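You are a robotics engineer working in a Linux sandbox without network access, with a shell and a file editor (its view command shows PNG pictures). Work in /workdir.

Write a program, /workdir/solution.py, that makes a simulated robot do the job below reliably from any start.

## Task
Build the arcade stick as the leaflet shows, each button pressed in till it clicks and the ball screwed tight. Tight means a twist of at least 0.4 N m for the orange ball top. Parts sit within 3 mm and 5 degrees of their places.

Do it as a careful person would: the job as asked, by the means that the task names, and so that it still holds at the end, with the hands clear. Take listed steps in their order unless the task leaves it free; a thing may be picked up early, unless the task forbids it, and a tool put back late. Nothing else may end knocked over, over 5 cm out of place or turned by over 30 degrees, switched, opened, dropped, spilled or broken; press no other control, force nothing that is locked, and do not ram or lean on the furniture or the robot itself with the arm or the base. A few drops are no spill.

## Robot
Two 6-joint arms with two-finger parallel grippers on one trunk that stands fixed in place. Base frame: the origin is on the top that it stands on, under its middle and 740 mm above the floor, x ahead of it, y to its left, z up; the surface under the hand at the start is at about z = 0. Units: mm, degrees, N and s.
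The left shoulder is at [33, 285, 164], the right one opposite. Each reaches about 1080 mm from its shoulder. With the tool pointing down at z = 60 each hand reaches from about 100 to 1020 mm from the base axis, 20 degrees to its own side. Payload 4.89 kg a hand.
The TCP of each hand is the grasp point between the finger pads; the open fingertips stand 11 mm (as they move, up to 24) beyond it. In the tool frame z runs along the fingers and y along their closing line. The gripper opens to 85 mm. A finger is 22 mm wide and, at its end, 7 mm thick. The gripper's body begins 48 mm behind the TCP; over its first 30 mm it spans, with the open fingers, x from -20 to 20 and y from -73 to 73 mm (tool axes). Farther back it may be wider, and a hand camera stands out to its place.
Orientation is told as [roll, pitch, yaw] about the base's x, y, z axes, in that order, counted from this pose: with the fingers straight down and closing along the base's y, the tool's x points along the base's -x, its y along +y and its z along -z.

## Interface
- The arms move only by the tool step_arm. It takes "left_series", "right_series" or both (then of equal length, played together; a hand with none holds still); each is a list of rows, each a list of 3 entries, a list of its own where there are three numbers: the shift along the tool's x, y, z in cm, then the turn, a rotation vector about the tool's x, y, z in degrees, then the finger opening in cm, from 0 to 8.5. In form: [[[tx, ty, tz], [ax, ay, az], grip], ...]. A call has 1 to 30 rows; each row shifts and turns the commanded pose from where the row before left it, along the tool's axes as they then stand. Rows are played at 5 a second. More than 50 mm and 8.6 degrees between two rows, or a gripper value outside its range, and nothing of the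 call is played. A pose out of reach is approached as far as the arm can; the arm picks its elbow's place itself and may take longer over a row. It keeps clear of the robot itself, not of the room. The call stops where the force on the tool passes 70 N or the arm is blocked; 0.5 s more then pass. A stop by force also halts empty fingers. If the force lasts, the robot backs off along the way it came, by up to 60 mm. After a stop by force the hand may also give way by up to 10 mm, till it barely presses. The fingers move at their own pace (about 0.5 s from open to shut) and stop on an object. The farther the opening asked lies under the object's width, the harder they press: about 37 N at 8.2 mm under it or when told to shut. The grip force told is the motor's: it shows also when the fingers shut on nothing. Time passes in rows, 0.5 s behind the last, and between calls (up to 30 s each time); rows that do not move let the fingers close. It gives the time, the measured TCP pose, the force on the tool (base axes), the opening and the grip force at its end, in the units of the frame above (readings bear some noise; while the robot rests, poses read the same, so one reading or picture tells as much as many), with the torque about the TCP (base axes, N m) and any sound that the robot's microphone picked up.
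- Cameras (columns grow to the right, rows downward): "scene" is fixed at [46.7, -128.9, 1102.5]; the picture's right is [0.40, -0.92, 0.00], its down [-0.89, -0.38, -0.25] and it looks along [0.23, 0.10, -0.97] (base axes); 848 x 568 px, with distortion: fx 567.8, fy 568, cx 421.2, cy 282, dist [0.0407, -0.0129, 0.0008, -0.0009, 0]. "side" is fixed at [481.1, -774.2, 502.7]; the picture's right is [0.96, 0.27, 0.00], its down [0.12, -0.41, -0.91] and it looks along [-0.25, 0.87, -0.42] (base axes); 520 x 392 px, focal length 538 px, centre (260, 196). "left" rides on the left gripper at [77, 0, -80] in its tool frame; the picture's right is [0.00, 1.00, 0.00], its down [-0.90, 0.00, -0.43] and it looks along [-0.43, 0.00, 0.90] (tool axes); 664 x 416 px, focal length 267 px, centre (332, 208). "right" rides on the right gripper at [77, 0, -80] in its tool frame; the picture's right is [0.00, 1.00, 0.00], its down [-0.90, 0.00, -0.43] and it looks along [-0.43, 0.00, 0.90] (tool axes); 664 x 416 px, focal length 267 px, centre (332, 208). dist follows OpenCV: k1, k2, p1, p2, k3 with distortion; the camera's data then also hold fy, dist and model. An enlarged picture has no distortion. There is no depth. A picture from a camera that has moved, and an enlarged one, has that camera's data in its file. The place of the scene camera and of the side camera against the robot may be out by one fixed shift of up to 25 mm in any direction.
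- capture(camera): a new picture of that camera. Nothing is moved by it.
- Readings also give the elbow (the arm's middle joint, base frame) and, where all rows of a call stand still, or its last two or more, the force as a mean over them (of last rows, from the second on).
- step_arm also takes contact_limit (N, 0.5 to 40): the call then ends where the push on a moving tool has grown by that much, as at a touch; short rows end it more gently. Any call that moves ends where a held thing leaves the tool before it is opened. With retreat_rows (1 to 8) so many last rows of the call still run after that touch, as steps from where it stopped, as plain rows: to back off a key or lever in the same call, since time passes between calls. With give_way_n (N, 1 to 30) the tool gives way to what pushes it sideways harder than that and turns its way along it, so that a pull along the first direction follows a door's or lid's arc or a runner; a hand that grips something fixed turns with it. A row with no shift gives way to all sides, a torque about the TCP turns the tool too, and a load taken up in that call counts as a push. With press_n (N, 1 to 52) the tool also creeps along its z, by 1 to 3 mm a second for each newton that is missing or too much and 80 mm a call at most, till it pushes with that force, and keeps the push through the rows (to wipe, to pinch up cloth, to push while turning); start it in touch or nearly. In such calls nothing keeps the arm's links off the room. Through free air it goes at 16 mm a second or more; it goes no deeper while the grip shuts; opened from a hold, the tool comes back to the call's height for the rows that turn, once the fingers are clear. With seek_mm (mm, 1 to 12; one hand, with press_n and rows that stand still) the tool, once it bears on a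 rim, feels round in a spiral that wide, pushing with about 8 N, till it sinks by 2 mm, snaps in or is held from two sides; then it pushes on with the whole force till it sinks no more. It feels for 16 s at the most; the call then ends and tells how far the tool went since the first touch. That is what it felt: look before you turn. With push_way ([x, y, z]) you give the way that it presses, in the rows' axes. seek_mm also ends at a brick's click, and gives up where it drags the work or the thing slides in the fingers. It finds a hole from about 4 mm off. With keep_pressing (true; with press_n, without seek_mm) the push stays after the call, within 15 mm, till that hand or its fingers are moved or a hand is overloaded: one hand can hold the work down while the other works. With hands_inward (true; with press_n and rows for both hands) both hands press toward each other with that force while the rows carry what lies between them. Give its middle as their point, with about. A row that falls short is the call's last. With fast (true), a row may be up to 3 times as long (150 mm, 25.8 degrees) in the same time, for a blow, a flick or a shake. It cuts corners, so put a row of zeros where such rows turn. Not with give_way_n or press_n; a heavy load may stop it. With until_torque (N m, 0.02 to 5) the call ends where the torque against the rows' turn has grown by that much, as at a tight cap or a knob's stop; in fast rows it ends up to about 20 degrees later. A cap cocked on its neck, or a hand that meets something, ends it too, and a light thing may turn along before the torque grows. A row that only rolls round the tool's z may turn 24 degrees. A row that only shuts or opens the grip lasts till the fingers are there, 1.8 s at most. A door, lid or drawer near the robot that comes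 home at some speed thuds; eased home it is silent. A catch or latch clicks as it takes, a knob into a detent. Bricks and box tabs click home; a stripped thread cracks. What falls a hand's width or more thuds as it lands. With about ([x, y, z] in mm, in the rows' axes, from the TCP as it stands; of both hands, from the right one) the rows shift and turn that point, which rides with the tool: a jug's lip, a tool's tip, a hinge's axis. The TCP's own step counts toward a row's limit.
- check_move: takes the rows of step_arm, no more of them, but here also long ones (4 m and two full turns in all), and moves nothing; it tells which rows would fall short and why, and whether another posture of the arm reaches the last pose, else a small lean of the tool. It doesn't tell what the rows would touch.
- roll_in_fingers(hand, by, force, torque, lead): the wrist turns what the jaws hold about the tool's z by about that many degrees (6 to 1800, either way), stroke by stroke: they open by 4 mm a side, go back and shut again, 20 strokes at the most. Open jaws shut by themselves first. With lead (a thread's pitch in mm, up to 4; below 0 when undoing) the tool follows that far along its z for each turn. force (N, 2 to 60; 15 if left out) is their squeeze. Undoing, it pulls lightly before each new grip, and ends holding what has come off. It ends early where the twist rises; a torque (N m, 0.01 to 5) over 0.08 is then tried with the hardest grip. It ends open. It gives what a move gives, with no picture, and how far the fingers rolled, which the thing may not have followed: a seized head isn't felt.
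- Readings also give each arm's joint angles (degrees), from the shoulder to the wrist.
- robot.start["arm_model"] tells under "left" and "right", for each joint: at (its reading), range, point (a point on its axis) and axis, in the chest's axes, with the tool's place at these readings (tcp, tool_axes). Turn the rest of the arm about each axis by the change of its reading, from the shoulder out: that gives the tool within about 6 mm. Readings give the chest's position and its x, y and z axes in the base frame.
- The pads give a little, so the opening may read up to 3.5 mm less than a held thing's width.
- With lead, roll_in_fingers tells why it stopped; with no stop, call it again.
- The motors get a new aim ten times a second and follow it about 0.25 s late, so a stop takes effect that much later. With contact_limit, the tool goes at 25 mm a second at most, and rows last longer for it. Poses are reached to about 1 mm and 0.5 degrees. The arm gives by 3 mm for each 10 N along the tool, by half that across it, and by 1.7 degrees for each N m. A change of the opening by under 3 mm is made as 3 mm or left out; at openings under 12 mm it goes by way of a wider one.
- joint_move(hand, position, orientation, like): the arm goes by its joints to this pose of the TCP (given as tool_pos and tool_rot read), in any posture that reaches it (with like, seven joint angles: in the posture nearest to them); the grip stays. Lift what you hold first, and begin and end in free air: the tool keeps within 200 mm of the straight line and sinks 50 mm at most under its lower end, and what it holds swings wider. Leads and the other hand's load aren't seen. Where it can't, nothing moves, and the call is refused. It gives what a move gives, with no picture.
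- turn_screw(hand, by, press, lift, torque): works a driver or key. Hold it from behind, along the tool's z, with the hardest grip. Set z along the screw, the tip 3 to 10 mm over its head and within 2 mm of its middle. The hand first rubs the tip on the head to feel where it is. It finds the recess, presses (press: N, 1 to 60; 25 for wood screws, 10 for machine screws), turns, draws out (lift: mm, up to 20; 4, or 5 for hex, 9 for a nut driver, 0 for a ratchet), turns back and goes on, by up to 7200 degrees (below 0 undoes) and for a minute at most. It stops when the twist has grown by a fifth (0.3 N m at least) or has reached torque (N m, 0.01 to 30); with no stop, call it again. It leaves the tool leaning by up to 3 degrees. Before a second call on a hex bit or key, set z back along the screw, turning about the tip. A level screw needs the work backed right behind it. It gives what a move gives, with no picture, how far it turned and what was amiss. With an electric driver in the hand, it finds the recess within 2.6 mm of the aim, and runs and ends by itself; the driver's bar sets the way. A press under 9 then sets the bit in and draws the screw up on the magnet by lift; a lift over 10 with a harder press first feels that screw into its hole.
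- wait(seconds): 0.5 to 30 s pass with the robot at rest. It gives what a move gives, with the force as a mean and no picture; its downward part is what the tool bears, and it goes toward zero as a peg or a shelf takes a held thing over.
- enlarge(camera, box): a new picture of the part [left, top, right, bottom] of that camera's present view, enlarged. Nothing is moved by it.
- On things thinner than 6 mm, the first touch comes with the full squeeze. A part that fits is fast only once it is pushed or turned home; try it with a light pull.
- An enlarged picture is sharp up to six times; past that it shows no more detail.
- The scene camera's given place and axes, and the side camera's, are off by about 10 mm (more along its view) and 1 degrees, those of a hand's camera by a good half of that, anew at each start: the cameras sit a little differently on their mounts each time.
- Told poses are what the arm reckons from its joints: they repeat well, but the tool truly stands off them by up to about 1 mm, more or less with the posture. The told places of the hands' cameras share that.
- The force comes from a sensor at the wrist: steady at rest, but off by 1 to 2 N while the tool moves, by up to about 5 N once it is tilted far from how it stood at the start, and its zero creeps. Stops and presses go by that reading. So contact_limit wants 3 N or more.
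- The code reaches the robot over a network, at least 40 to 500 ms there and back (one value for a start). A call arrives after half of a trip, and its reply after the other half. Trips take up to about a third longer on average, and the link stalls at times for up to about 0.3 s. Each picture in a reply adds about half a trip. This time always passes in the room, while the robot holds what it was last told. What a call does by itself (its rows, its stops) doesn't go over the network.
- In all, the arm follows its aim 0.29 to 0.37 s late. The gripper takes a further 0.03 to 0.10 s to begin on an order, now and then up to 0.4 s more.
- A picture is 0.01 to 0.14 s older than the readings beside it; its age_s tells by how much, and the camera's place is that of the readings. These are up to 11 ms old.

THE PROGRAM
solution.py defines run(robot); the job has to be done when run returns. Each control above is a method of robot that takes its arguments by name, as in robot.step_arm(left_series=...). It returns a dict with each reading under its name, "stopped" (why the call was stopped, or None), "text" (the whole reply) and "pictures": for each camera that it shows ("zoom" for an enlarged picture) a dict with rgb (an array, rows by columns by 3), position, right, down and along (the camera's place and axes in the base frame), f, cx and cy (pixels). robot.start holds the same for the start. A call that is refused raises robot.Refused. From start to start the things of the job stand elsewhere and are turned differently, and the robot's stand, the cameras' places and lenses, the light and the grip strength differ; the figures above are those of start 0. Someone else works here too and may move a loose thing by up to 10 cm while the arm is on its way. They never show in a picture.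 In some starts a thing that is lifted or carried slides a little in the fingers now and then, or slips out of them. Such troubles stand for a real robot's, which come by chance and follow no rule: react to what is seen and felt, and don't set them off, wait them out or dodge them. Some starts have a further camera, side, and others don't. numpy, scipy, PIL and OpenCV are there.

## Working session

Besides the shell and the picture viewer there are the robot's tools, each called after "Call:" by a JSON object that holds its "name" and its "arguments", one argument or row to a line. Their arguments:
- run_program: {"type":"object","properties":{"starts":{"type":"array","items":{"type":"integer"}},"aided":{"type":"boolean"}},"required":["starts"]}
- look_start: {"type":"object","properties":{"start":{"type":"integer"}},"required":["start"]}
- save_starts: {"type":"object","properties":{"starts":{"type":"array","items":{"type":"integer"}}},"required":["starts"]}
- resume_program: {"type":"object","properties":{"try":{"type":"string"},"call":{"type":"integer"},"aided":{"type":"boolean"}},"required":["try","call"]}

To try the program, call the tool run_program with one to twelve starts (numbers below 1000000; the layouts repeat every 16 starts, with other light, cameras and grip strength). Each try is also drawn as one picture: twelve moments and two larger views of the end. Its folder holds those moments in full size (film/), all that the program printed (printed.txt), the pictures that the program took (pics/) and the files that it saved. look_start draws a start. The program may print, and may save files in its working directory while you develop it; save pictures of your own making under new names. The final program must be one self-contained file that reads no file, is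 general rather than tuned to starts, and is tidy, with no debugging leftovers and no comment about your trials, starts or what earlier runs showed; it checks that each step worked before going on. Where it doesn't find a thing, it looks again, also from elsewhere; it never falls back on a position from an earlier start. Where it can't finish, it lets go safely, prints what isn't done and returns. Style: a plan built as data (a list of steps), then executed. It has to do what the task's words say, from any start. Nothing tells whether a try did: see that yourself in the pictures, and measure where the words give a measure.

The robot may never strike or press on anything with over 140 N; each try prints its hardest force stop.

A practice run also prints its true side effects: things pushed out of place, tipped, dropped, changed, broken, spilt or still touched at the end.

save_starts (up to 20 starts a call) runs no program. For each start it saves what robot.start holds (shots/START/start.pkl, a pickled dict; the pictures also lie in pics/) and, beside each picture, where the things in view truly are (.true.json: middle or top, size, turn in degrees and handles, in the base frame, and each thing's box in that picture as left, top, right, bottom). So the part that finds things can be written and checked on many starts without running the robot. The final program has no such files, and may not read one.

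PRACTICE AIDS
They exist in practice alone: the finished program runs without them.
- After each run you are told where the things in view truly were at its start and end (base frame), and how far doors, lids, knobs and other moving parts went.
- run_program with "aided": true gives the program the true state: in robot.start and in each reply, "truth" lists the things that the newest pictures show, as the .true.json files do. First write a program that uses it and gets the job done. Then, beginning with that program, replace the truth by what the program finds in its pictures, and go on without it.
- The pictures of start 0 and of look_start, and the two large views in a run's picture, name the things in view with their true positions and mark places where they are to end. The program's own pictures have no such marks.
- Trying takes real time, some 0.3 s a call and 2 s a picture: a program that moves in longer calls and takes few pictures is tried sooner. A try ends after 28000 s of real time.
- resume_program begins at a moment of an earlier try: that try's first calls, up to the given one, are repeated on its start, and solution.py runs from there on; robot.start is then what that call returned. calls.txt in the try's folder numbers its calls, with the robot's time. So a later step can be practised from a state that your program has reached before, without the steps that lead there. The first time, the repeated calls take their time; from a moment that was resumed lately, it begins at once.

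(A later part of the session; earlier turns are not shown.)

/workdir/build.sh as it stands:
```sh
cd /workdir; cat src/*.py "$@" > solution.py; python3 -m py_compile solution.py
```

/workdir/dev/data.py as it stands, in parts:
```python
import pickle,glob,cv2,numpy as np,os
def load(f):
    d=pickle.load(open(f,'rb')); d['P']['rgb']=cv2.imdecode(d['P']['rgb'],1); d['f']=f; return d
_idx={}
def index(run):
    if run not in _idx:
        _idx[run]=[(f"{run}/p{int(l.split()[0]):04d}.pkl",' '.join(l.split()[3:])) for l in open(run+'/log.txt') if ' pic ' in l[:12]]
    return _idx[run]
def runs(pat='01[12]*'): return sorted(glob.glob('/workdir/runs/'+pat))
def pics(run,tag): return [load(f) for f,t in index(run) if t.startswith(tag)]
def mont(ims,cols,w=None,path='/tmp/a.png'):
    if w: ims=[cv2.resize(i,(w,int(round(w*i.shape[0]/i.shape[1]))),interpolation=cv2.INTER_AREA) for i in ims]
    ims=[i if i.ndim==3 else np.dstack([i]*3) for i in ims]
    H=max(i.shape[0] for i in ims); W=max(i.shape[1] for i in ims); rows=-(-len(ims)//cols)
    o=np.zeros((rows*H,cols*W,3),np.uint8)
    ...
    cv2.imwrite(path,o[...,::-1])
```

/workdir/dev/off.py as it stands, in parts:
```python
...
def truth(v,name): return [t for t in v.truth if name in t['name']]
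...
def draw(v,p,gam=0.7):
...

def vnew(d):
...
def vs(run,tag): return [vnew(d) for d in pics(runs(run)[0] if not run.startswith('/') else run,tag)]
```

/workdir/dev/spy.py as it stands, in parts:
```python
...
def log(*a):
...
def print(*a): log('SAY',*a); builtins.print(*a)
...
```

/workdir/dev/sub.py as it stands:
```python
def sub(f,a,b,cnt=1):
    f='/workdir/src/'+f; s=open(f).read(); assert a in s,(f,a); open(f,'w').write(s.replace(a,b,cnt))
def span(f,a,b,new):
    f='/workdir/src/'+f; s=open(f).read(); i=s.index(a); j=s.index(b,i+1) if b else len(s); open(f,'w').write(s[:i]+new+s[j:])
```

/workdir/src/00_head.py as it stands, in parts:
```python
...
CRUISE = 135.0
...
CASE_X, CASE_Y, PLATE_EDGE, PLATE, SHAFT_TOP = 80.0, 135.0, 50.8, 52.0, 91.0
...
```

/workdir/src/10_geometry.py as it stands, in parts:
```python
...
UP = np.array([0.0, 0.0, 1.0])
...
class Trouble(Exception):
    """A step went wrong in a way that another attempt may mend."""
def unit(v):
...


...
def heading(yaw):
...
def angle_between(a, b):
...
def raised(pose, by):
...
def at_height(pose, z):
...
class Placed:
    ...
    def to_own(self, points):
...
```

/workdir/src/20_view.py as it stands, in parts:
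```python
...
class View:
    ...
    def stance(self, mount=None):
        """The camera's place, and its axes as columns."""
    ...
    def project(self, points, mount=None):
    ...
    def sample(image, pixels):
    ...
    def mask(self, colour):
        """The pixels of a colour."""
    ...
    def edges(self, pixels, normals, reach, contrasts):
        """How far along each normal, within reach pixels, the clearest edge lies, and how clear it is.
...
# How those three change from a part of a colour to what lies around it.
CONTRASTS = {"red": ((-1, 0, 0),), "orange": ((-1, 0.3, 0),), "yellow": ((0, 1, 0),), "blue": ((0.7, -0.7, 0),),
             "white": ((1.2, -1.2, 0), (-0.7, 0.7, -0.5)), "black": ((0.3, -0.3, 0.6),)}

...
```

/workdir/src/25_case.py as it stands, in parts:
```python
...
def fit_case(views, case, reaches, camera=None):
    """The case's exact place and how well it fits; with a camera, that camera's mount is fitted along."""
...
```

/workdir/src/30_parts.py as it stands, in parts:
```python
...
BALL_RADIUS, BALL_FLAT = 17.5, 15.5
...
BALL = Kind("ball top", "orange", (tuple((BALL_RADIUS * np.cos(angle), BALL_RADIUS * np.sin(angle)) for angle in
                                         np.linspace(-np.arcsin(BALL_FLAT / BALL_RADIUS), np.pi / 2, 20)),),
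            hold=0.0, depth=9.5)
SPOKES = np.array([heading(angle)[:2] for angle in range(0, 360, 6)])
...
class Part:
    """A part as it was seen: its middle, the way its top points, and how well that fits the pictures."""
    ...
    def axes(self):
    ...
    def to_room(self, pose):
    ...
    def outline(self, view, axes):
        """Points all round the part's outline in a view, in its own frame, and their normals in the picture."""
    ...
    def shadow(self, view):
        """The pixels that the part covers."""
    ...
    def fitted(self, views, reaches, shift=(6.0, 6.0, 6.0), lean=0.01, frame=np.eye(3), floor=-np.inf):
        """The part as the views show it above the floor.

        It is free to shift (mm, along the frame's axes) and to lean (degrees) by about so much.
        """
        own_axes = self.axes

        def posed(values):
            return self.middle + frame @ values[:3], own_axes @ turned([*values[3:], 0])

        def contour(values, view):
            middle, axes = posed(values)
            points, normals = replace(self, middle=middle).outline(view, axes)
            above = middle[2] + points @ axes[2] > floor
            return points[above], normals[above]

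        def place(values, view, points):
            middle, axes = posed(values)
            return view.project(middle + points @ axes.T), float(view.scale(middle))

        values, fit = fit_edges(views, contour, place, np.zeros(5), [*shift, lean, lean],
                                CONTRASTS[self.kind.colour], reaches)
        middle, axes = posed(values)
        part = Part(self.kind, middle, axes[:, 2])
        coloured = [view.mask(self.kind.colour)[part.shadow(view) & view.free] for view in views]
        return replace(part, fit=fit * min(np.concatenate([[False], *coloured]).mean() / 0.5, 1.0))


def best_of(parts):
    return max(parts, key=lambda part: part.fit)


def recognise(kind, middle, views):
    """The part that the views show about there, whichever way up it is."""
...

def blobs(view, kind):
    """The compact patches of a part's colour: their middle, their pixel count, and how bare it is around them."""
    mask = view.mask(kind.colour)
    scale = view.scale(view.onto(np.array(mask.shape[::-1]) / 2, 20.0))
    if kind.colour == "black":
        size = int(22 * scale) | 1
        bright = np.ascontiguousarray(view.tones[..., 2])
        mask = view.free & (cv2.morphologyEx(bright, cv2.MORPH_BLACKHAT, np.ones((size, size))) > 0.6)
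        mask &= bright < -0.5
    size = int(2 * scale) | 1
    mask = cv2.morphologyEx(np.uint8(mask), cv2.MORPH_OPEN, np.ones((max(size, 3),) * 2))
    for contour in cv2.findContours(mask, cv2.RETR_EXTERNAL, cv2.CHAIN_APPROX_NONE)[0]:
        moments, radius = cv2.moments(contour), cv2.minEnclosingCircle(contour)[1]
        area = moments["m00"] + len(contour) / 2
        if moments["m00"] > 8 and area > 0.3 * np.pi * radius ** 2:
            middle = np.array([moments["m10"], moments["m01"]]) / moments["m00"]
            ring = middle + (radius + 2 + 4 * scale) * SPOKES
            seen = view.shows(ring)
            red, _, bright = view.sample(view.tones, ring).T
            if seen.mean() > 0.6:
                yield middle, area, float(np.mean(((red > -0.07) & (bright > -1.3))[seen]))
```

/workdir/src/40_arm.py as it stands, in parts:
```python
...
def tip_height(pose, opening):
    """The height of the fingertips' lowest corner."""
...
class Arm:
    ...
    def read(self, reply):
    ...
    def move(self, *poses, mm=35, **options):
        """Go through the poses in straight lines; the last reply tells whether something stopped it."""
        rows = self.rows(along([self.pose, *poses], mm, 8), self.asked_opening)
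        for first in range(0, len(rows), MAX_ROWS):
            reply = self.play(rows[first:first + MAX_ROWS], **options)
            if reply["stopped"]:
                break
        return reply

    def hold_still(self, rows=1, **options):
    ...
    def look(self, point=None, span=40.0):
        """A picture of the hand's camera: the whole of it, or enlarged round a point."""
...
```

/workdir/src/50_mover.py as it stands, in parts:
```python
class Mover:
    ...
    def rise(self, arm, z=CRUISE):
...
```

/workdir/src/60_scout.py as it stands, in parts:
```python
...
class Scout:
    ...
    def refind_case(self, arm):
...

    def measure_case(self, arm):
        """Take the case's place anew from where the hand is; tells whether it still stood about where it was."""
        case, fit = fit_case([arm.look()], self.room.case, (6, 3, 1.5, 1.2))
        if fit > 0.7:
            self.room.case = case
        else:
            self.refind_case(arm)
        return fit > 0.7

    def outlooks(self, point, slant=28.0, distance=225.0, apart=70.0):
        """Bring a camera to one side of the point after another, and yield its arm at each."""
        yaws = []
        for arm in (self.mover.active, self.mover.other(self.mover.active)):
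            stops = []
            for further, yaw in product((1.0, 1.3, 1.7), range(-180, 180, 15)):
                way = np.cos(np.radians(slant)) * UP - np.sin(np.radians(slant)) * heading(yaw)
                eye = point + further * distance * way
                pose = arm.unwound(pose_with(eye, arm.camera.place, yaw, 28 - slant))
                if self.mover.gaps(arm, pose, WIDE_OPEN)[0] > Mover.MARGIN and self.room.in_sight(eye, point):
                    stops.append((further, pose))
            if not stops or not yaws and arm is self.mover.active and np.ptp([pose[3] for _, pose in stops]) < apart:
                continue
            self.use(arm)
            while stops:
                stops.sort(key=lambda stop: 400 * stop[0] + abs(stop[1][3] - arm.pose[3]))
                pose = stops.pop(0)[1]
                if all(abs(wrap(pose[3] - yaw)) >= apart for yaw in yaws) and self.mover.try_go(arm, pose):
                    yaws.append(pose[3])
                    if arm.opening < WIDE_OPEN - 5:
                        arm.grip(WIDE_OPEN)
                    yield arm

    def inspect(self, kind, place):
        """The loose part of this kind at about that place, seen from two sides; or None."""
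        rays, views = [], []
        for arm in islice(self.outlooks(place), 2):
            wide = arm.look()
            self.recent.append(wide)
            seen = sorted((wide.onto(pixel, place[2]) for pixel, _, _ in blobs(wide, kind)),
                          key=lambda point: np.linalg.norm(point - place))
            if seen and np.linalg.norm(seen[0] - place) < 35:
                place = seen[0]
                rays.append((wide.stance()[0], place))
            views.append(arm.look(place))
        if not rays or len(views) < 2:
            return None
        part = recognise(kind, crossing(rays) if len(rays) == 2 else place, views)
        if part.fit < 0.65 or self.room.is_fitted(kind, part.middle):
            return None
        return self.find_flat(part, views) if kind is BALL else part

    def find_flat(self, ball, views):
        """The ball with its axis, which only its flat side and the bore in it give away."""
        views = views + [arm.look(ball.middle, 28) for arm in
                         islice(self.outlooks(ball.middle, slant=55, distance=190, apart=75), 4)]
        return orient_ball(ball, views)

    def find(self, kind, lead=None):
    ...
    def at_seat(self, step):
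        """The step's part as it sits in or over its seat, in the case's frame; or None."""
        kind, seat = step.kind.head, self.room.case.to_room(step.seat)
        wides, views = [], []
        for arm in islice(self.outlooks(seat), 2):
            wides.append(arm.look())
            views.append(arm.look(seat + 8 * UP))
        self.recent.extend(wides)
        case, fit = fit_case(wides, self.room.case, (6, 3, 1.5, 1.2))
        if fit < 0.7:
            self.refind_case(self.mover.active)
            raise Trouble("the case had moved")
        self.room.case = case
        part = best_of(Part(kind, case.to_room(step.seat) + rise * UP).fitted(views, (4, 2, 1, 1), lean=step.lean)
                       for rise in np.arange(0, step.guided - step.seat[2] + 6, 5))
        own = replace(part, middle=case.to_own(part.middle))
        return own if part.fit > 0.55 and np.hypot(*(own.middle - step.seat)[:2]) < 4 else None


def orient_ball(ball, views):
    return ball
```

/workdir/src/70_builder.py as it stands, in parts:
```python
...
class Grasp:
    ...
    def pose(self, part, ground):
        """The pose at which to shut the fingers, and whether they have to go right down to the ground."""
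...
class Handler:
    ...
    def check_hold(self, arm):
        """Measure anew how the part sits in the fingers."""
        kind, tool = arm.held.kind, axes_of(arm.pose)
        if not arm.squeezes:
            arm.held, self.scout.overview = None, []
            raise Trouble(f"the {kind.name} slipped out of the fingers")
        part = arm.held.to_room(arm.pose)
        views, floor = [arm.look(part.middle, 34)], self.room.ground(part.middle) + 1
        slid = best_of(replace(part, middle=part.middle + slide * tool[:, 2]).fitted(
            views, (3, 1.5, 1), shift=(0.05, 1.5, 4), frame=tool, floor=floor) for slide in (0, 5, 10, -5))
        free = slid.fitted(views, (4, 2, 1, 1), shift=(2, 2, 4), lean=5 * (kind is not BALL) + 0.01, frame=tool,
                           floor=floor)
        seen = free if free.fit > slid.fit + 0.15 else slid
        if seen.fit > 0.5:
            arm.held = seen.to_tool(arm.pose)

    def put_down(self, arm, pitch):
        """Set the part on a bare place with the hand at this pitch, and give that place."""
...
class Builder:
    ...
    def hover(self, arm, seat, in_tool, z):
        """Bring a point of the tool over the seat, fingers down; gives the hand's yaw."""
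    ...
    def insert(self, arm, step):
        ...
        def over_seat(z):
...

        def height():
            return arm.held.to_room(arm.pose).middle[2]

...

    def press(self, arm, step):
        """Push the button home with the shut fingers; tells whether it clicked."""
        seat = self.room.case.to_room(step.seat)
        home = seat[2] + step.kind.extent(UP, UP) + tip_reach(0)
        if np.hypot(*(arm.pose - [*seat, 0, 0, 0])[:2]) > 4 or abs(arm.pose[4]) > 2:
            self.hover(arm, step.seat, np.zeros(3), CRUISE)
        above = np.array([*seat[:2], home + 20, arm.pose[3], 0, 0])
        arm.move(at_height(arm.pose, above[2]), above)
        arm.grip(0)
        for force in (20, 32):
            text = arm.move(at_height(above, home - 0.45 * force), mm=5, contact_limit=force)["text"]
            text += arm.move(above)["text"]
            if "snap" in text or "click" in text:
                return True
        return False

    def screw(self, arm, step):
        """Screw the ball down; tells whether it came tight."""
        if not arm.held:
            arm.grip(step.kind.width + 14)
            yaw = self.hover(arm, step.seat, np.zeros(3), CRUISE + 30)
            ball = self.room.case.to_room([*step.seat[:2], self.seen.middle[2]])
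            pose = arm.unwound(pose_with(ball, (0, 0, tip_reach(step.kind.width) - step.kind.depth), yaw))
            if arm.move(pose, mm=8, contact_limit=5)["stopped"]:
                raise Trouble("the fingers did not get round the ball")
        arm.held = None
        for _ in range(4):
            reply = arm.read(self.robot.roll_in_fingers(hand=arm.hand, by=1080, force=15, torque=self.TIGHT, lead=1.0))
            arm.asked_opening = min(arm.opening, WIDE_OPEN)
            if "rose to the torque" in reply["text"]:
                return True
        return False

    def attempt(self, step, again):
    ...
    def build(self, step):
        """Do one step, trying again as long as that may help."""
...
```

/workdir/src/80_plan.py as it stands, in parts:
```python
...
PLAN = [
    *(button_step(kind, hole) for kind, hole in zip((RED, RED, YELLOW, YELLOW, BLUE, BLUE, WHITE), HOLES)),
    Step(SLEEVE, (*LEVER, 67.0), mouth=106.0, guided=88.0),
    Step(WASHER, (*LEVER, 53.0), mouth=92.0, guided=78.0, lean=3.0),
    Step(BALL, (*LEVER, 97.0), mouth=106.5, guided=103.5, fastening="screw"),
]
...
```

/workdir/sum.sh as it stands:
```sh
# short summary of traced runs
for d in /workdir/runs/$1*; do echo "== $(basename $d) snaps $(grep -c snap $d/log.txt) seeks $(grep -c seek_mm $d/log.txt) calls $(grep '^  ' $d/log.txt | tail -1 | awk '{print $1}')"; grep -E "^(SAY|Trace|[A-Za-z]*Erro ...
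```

View /tmp/a.png

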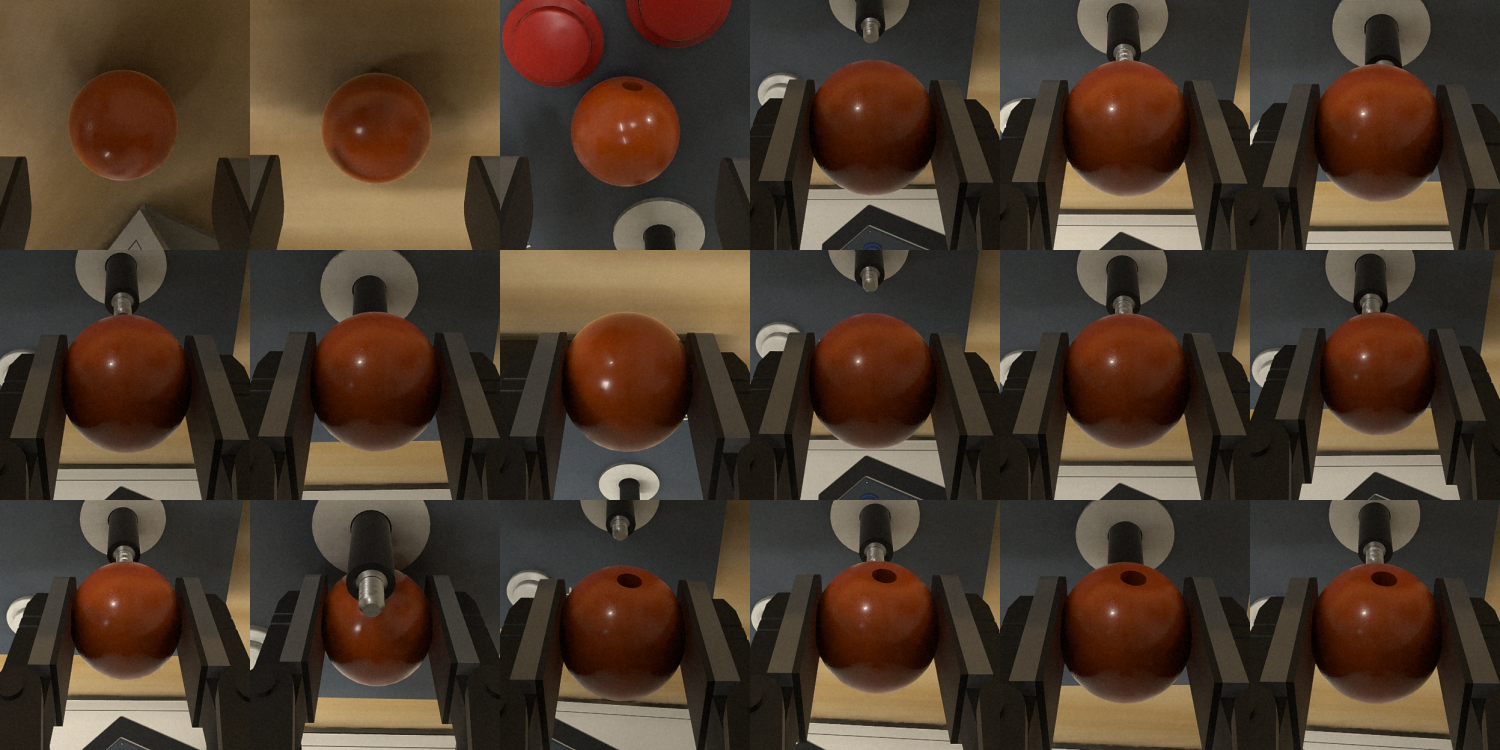

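```bash
cd /workdir && sed -i 's/p.tilt=t\[.tilt.\]/p.ttilt=t["tilt"]/' dev/off.py && python3 /tmp/t10.py
```

```text
()
  red | li fit 0.95 min 0.84 xsd 0.9 dz -0.6±0.5 | ho fit 0.99 min 0.98 xsd 1.1 dz -0.4±0.4 | in fit 0.97 min 0.91 xsd 0.1 dz 0.3±1.2
  yellow | li fit 0.96 min 0.90 xsd 0.9 dz -0.3±0.5 | ho fit 0.99 min 0.97 xsd 1.0 dz -0.3±0.4 | in fit 0.92 min 0.43 xsd 0.1 dz 0.9±0.7
  blue | li fit 0.91 min 0.70 xsd 0.7 dz -0.4±0.3 | ho fit 0.83 min 0.78 xsd 0.9 dz -0.6±0.6 | in fit 0.84 min 0.68 xsd 0.1 dz 0.3±0.8
  white | li fit 0.69 min 0.18 xsd 0.9 dz -0.6±1.1 | ho fit 0.77 min 0.35 xsd 0.7 dz -0.6±0.8 | in fit 0.62 min 0.22 xsd 0.1 dz 0.9±0.9
  sleeve | li fit 0.82 min 0.32 xsd 0.4 dz -0.2±1.9 | ho fit 0.93 min 0.46 xsd 0.4 dz 0.1±1.6 | in fit 0.64 min 0.43 xsd 0.0 dz -1.8±3.2
  washer | li fit 0.94 min 0.54 xsd 0.8 dz 0.2±0.6 | ho fit 0.94 min 0.70 xsd 0.9 dz 0.8±0.6 | in fit 0.76 min 0.26 xsd 0.8 dz -0.3±2.2
  ball | li fit 0.82 min 0.56 xsd 1.0 dz 0.5±0.4 | ho fit 0.64 min 0.34 xsd 1.0 dz -0.9±1.0 | in fit 0.93 min 0.76 xsd 0.9 dz 0.9±0.5
((0, 0, 0.3),)
  red | li fit 0.96 min 0.90 xsd 0.9 dz -0.6±0.5 | ho fit 0.99 min 0.98 xsd 1.1 dz -0.4±0.4 | in fit 0.97 min 0.91 xsd 0.1 dz 0.3±1.2
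  yellow | li fit 0.96 min 0.90 xsd 0.9 dz -0.3±0.5 | ho fit 0.99 min 0.97 xsd 1.0 dz -0.3±0.4 | in fit 0.92 min 0.43 xsd 0.1 dz 0.9±0.7
  blue | li fit 0.95 min 0.80 xsd 0.7 dz -0.4±0.3 | ho fit 0.83 min 0.77 xsd 0.9 dz -0.7±0.6 | in fit 0.81 min 0.54 xsd 0.1 dz 0.2±0.8
  ball | li fit 0.91 min 0.78 xsd 1.0 dz 0.5±0.4 | ho fit 0.91 min 0.74 xsd 1.1 dz 0.4±0.4 | in fit 0.95 min 0.89 xsd 0.9 dz 0.9±0.5
((0, 0, 0.5),)
  red | li fit 0.96 min 0.91 xsd 0.9 dz -0.5±0.5 | ho fit 0.99 min 0.98 xsd 1.1 dz -0.4±0.4 | in fit 0.97 min 0.91 xsd 0.1 dz 0.3±1.2
  yellow | li fit 0.97 min 0.90 xsd 0.9 dz -0.3±0.5 | ho fit 0.99 min 0.97 xsd 1.0 dz -0.3±0.4 | in fit 0.92 min 0.43 xsd 0.1 dz 0.9±0.7
  blue | li fit 0.96 min 0.79 xsd 0.7 dz -0.4±0.3 | ho fit 0.81 min 0.74 xsd 0.9 dz -0.7±0.6 | in fit 0.74 min 0.57 xsd 0.1 dz 0.1±0.8
  ball | li fit 0.94 min 0.85 xsd 1.0 dz 0.5±0.4 | ho fit 0.97 min 0.93 xsd 1.1 dz 0.4±0.3 | in fit 0.92 min 0.83 xsd 0.9 dz 0.9±0.5
```

View /tmp/a.png

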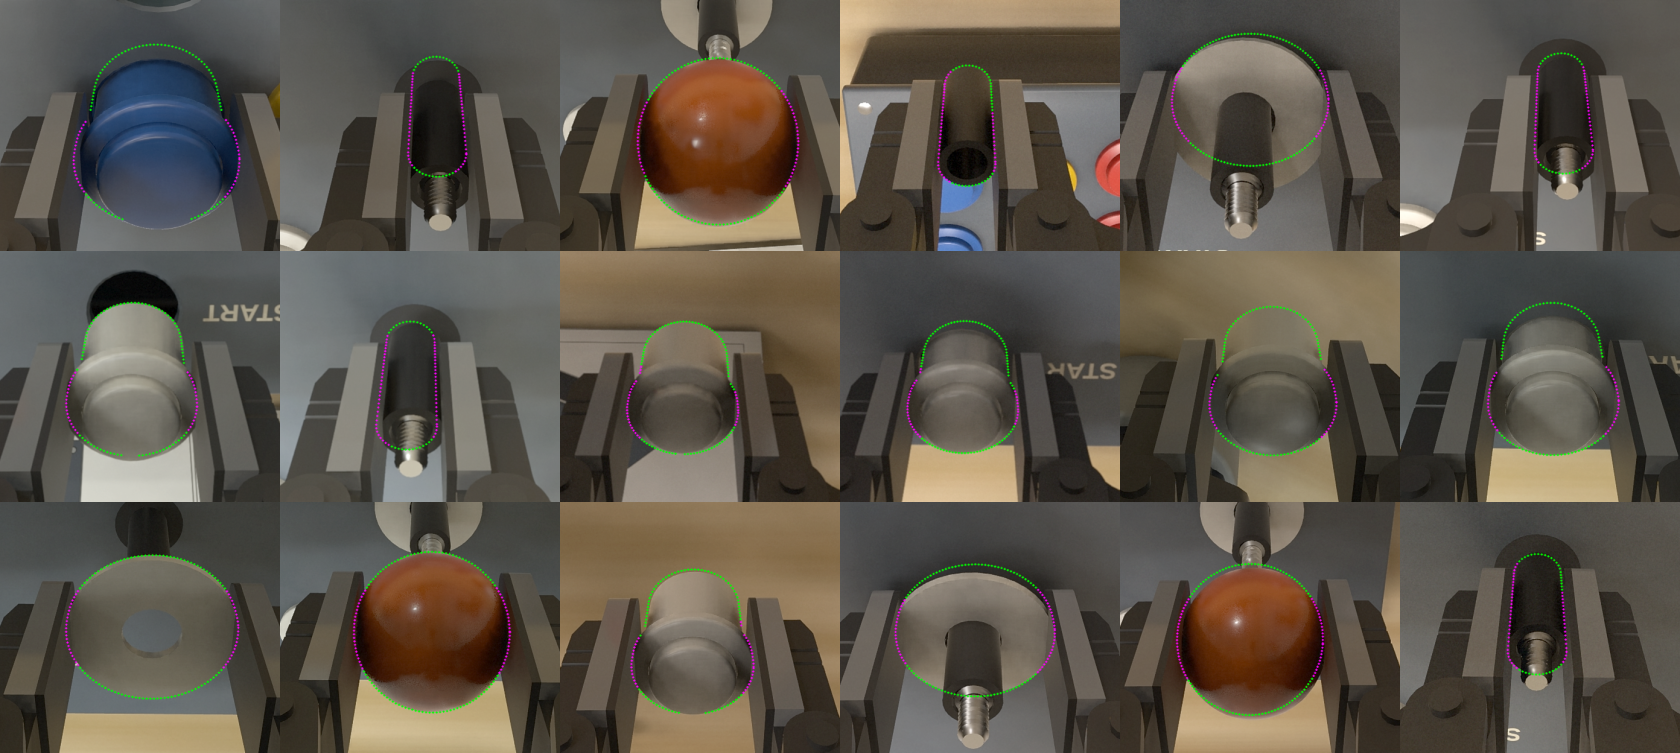

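```bash
cd /workdir && python3 - <<'E'
exec(open('dev/sub.py').read())
sub('20_view.py','''CONTRASTS = {"red": ((-1, 0, 0),), "orange": ((-1, 0.3, 0),), "yellow": ((0, 1, 0),), "blue": ((0.7, -0.7, 0),),
             "white": ((1.2, -1.2, 0), (-0.7, 0.7, -0.5)), "black": ((0.3, -0.3, 0.6),)}''','''CONTRASTS = {"red": ((-1, 0, 0),), "orange": ((-1, 0.3, 0), (0, 0, 0.5)), "yellow": ((0, 1, 0),),
             "blue": ((0.7, -0.7, 0),), "white": ((1.2, -1.2, 0), (-0.7, 0.7, -0.5)), "black": ((0.3, -0.3, 0.6),)}''')
span('30_parts.py','''        part = Part(self.kind, middle, axes[:, 2])''','def best_of','''        return Part(self.kind, middle, axes[:, 2], fit)

    def has_colour(self, views):
        """Whether the views show the part's colour within its outline."""
        inside = [view.mask(self.kind.colour)[self.shadow(view) & view.free] for view in views]
        return np.concatenate([[False], *inside]).mean() > 0.3


''')
sub('30_parts.py','def blobs(','''def orient_ball(ball, views):
    """The ball with the axis that best explains the dents in its outline and the dark bore in its flat side."""
    heights = np.linspace(-1, 1, 4000)
    flats = np.sqrt(1 - heights[:, None] ** 2) * [heading(137.508 * i) for i in range(len(heights))] + np.outer(heights, UP)
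    flats = flats[(heights == -1) | (heights > -BALL_FLAT / BALL_RADIUS)]
    side = unit(np.cross(flats, (0.6, 0.8, 0.01)))
    circle = SPOKES[::6] @ np.stack([side, np.cross(flats, side)], axis=1)
    score = 8.0 * (flats[:, 2] == -1)
    for view in views:
        sight = view.stance()[0] - ball.middle
        sine = BALL_RADIUS / np.linalg.norm(sight)
        rim = np.column_stack([np.sqrt(1 - sine ** 2) * SPOKES, np.full(len(SPOKES), sine)])
        rim = rim @ replace(ball, axis=unit(sight)).axes.T
        pixels, outer = (view.project(ball.middle + (BALL_RADIUS + out) * rim) for out in (-0.8, 0.2))
        scale = np.linalg.norm(outer - pixels, axis=1)
        offsets, clear = view.edges(pixels, unit(outer - pixels), 2.2 * scale.mean(), CONTRASTS["orange"])
        across, deep = flats @ rim.T, np.abs(flats @ unit(sight - BALL_RADIUS * rim).T)
        cut = np.arccos(BALL_FLAT / np.maximum(BALL_RADIUS * np.hypot(across, deep), BALL_FLAT))
        radii = BALL_RADIUS * np.cos(np.maximum(cut - np.arctan2(deep, across), 0))
        misfit = (BALL_RADIUS - 0.8 + offsets / scale - radii)[:, clear > 0.05]
        drift = np.column_stack([SPOKES, np.ones(len(SPOKES))])[clear > 0.05]
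        misfit -= np.clip(misfit, -0.8, 0.8) @ drift @ np.linalg.pinv(drift)
        score -= np.minimum((misfit / 0.4) ** 2, 2).sum(axis=1)

        middles = ball.middle + BALL_FLAT * flats[:, None]
        bore, face = (view.sample(view.tones[..., 2], view.project(middles + radius * circle)) for radius in (1.8, 5.0))
        facing = np.clip((flats @ unit(sight) - 0.2) / 0.3, 0, 1)
        score += 40 * facing * (np.clip(np.median(face, axis=1) - bore.mean(axis=1), 0, 0.9) - 0.3)
    return replace(ball, axis=-flats[score.argmax()])


def blobs(''')
span('60_scout.py','def orient_ball(',None,'')
sub('60_scout.py','if part.fit < 0.65 or self.room','if part.fit < 0.65 or not part.has_colour(views) or self.room')
sub('60_scout.py','''        return own if part.fit > 0.55 and np.hypot(*(own.middle - step.seat)[:2]) < 4 else None''','''        return own if part.fit > 0.55 and part.has_colour(views) and np.hypot(*(own.middle - step.seat)[:2]) < 4 else None''')
sub('70_builder.py','seen = free if free.fit > slid.fit + 0.15 else slid','seen = free if free.fit > max(slid.fit + 0.15, 0.85) else slid')
span('70_builder.py','''        def height():''','''    def press(''','''        def is_in():
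            middle = self.room.case.to_own(arm.held.to_room(arm.pose).middle)
            return step.seat[2] - 2 < middle[2] < step.guided and np.hypot(*(middle - step.seat)[:2]) < 4.5

        yaw = self.hover(arm, step.seat, arm.held.middle, CRUISE + 20)
        self.handler.check_hold(arm)
        self.scout.measure_case(arm)
        for _ in range(2):
            arm.move(over_seat(step.mouth + 12))
            self.handler.check_hold(arm)
            self.scout.measure_case(arm)
            arm.move(over_seat(step.mouth + 3))
            end = over_seat(step.seat[2] + 1)
            end = raised(end, max(PLATE + 4 - tip_height(end, step.kind.width), 0))
            if arm.move(end, mm=5, contact_limit=4)["stopped"] and arm.pose[2] > end[2] + 2:
                arm.hold_still(3, press_n=5, seek_mm=2.5)
                if is_in() and arm.pose[2] > end[2] + 2 and step.fastening != "screw":
                    arm.move(at_height(arm.pose, end[2]), mm=5, contact_limit=4)
                self.handler.check_hold(arm)
            if is_in() and arm.squeezes:
                return
            self.mover.rise(arm, over_seat(step.mouth + 12)[2])
        self.mover.rise(arm, CRUISE + 20)
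        self.lead = self.handler.put_down(arm, 0)
        raise Trouble(f"the {step.kind.name} did not go in")

''')
span('60_scout.py','    def measure_case(','    def outlooks(','''    def measure_case(self, arm, views=None):
        """Take the case's place anew, from these views or from where the hand is."""
        case, fit = fit_case(views or [arm.look()], self.room.case, (6, 3, 1.5, 1.2))
        if fit < 0.55:
            self.refind_case(arm)
            raise Trouble("the case was not where it had been")
        self.room.case = case

''')
span('60_scout.py','''        case, fit = fit_case(wides''','''        part = best_of(Part(kind, case''','''        self.measure_case(self.mover.active, wides)
        case = self.room.case
''')
E
cat > /tmp/t11.py <<'E'
exec(open('/workdir/dev/off.py').read())
import sys,time
ims=[]
for run in runs(sys.argv[1]):
    idx=index(run); grp=[]
    for k,(f,t) in enumerate(idx):
        if t.startswith('inspectZ ball'): grp=(grp if idx[k-2][1].startswith('inspectZ') and len(grp)<2 else [])+[f]
        if t.startswith('find_flat'):
            grp.append(f)
            if k+1==len(idx) or not idx[k+1][1].startswith('find_flat'):
                V=[vnew(load(g)) for g in grp]; t0=truth(V[0],'ball')
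                if not t0: continue
                p=recognise(BALL,np.array(t0[0]['centre'],float),V[:2]); o=orient_ball(p,V)
                print(run[-10:],len(V),t0[0]['tilt'],'est %.0f'%o.tilt,'az %.0f'%np.degrees(np.arctan2(o.axis[1],o.axis[0])),'z %.1f'%p.middle[2],'| subsets',[(int(q.tilt),int(angle_between(q.axis,o.axis))) for S in (V[:2],V[:3],V[:4]) for q in [orient_ball(p,S)]])
                for v in V[2:6]:
                    im=draw(v,o); c=v.project(o.middle-15.5*o.axis); cv2.circle(im,tuple(int(x) for x in c),6,(0,255,255),2); ims.append(im[:,124:540])
mont(ims[:24],8,200)
E
python3 /tmp/t11.py '014*'
```

```text
014_start0 4 0 est 0 az -180 z 15.9 | subsets [(0, 0), (0, 0), (0, 0)]
014_start9 6 85 est 86 az 163 z 17.1 | subsets [(0, 86), (0, 86), (0, 86)]
014_start9 5 85 est 88 az -142 z 16.9 | subsets [(77, 12), (78, 9), (88, 0)]
014_start9 6 89 est 88 az 68 z 68.8 | subsets [(0, 88), (88, 0), (88, 0)]
014_start9 5 89 est 88 az -5 z 16.4 | subsets [(88, 0), (88, 0), (88, 0)]
014_start9 4 89 est 88 az -5 z 16.4 | subsets [(88, 0), (88, 0), (88, 0)]
014_start9 5 89 est 88 az -5 z 16.3 | subsets [(88, 0), (88, 0), (88, 0)]
014_start9 5 89 est 89 az 11 z 16.1 | subsets [(86, 3), (86, 3), (86, 3)]
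014_start9 5 89 est 87 az 13 z 16.3 | subsets [(85, 3), (86, 0), (86, 0)]
```

View /tmp/a.png

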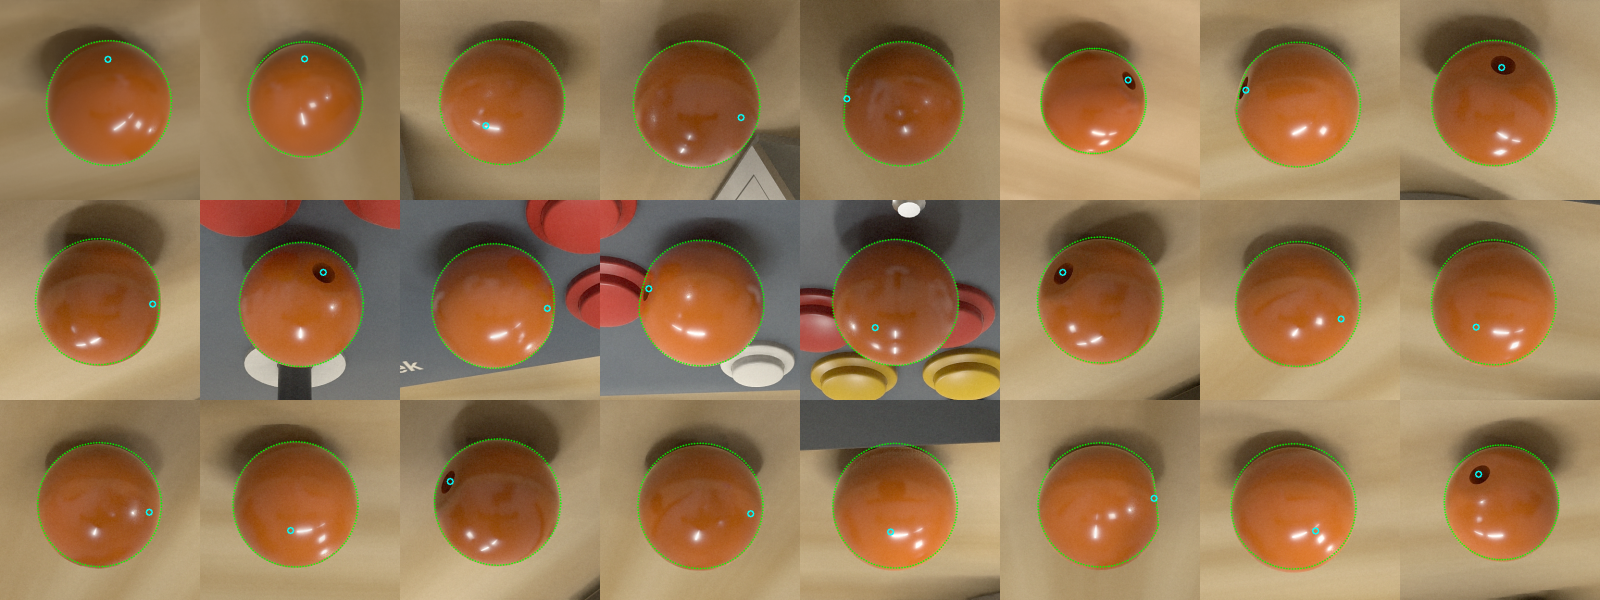

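```bash
cd /workdir && python3 - <<'E'
exec(open('dev/sub.py').read())
sub('60_scout.py','        return orient_ball(ball, views)\n','        return orient_ball(ball, views).fitted(views, (1.5, 1))\n')
sub('70_builder.py','''            if "rose to the torque" in reply["text"]:
                return True
        return False
''','''            if reply["stopped"]:
                return "rose to the torque" in reply["stopped"]
        return False
''')
E
echo 'PLAN=PLAN[-1:]' > /tmp/only.py; ./build.sh dev/spy.py /tmp/only.py
cat > lg.sh <<'E'
# lg.sh RUN [grep-pattern] : traced results only
grep -E "${2:-^(#|SAY|STEP|Trace|  File|[A-Za-z]*Error)}" /workdir/runs/$1/log.txt | grep -vE "fit_case|measure_case|recognise" | sed -E 's/^# ([a-z_]+) .*-> (None )?/\1 /' | cut -c1-${3:-150}
E
chmod +x lg.sh
```

```text
(no output)
```

Call:
{"name": "run_program", "arguments": {
  "starts": [9],
  "aided": true
}}

```text
start 9: the program ran to its end; ended at 333 s after 148 calls; force stops 0; side effects: none; picture: runs/015_start9/film.png
truly, at the start (base frame, mm): lever sleeve middle [176.0, 192.0, 15.0], turned 138.0 degrees; dust washer middle [302.0, 264.0, 23.0], turned -62.0 degrees; small white button middle [375.0, 158.0, 15.0], turned 76.0 degrees; orange ball top middle [448.0, 238.0, 17.0], turned -108.0 degrees; red arcade button middle [165.0, -176.0, 15.0], turned 117.0 degrees; red arcade button middle [440.0, 103.0, 15.0], turned 174.0 degrees; yellow arcade button middle [251.0, -219.0, 15.0], turned -34.0 degrees; yellow arcade button middle [98.0, -250.0, 15.0], turned -153.0 degrees; blue arcade button middle [332.0, -208.0, 15.0], turned 54.0 degrees; blue arcade button middle [90.0, -29.0, 15.0], turned 103.0 degrees; arcade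 stick leaflet middle [576.0, -8.0, 133.0], turned -90.0 degrees; keypad leaflet middle [604.0, -610.0, 133.0], turned -90.0 degrees; brass nut middle [375.0, -390.0, 6.0], turned -90.0 degrees; brass nut middle [375.0, -445.0, 6.0], turned -90.0 degrees; arcade stick case middle [300.0, -15.0, 46.0], turned -90.0 degrees; peg board middle [302.0, 264.0, 13.0], turned -62.0 degrees
truly, at the end (base frame, mm): lever sleeve middle [176.0, 192.0, 15.0], turned 138.0 degrees; dust washer middle [302.0, 264.0, 23.0], turned -62.0 degrees; small white button middle [375.0, 158.0, 15.0], turned 76.0 degrees; orange ball top middle [295.0, 67.0, 98.0], turned 68.0 degrees; red arcade button middle [165.0, -176.0, 15.0], turned 117.0 degrees; red arcade button middle [440.0, 103.0, 15.0], turned 174.0 degrees; yellow arcade button middle [251.0, -219.0, 15.0], turned -34.0 degrees; yellow arcade button middle [98.0, -250.0, 15.0], turned -153.0 degrees; blue arcade button middle [332.0, -208.0, 15.0], turned 54.0 degrees; blue arcade button middle [90.0, -29.0, 15.0], turned 103.0 degrees; arcade stick case middle [299.0, -15.0, 46.0], turned -90.0 degrees; peg board middle [302.0, 264.0, 13.0], turned -62.0 degrees; arcade stick leaflet middle [576.0, -8.0, 133.0], turned -90.0 degrees
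The arcade stick is built.
```

```bash
cd /workdir && ./lg.sh 015_start9 | head -50
```

```text
survey 
calibrate True [-2.4 -2.6 11.2  0.4 -0.4 -0.3]
learn_room <483.0 -9.0 0.00> <510.0 -609.0 0.00> 738.00 546.00
STEP ball top(-4.0, 82.0, 97.0)
calibrate True [  2.9  -6.1 -10.8  -0.   -0.2  -0.2]
find_flat <ball top [449.4 236.3  17.3] ax[-96  27  11] fit0.92> 
inspect <ball top [449.4 236.3  17.3] ax[-96  27  11] fit0.92> 
approach <right yaw344 p-25 turn84> 
pick <right yaw344 p-25 turn84> <ball top [-0.5  0.  13.3] ax[ 85   0 -52] fit0.96>
check_hold <ball top [-0.5  0.6 15.9] ax[ 85   0 -52] fit0.88>
put_down [436.4 178.3  20.2] 
find_flat <ball top [435.4 179.6  16. ] ax[  0   0 100] fit0.92> 
inspect <ball top [435.4 179.6  16. ] ax[  0   0 100] fit0.92> 
approach <right yaw0 p0 turn0> 
pick <right yaw0 p0 turn0> <ball top [-0.   0.  14.3] ax[   1    0 -100] fit0.98>
check_hold <ball top [-0.  -1.1 14.2] ax[   1    0 -100] fit0.91>
check_hold <ball top [-0.1 -0.8 14.3] ax[   1    0 -100] fit0.92>
check_hold <ball top [-0.1 -0.9 14.3] ax[   1    0 -100] fit0.90>
insert 
screw True 
at_seat <ball top [-4.  82.1 97.8] ax[  0   0 100] fit1.00> 
build 
SAY The arcade stick is built.
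```

```bash
cd /workdir && ./build.sh dev/spy.py
```

```text
(no output)
```

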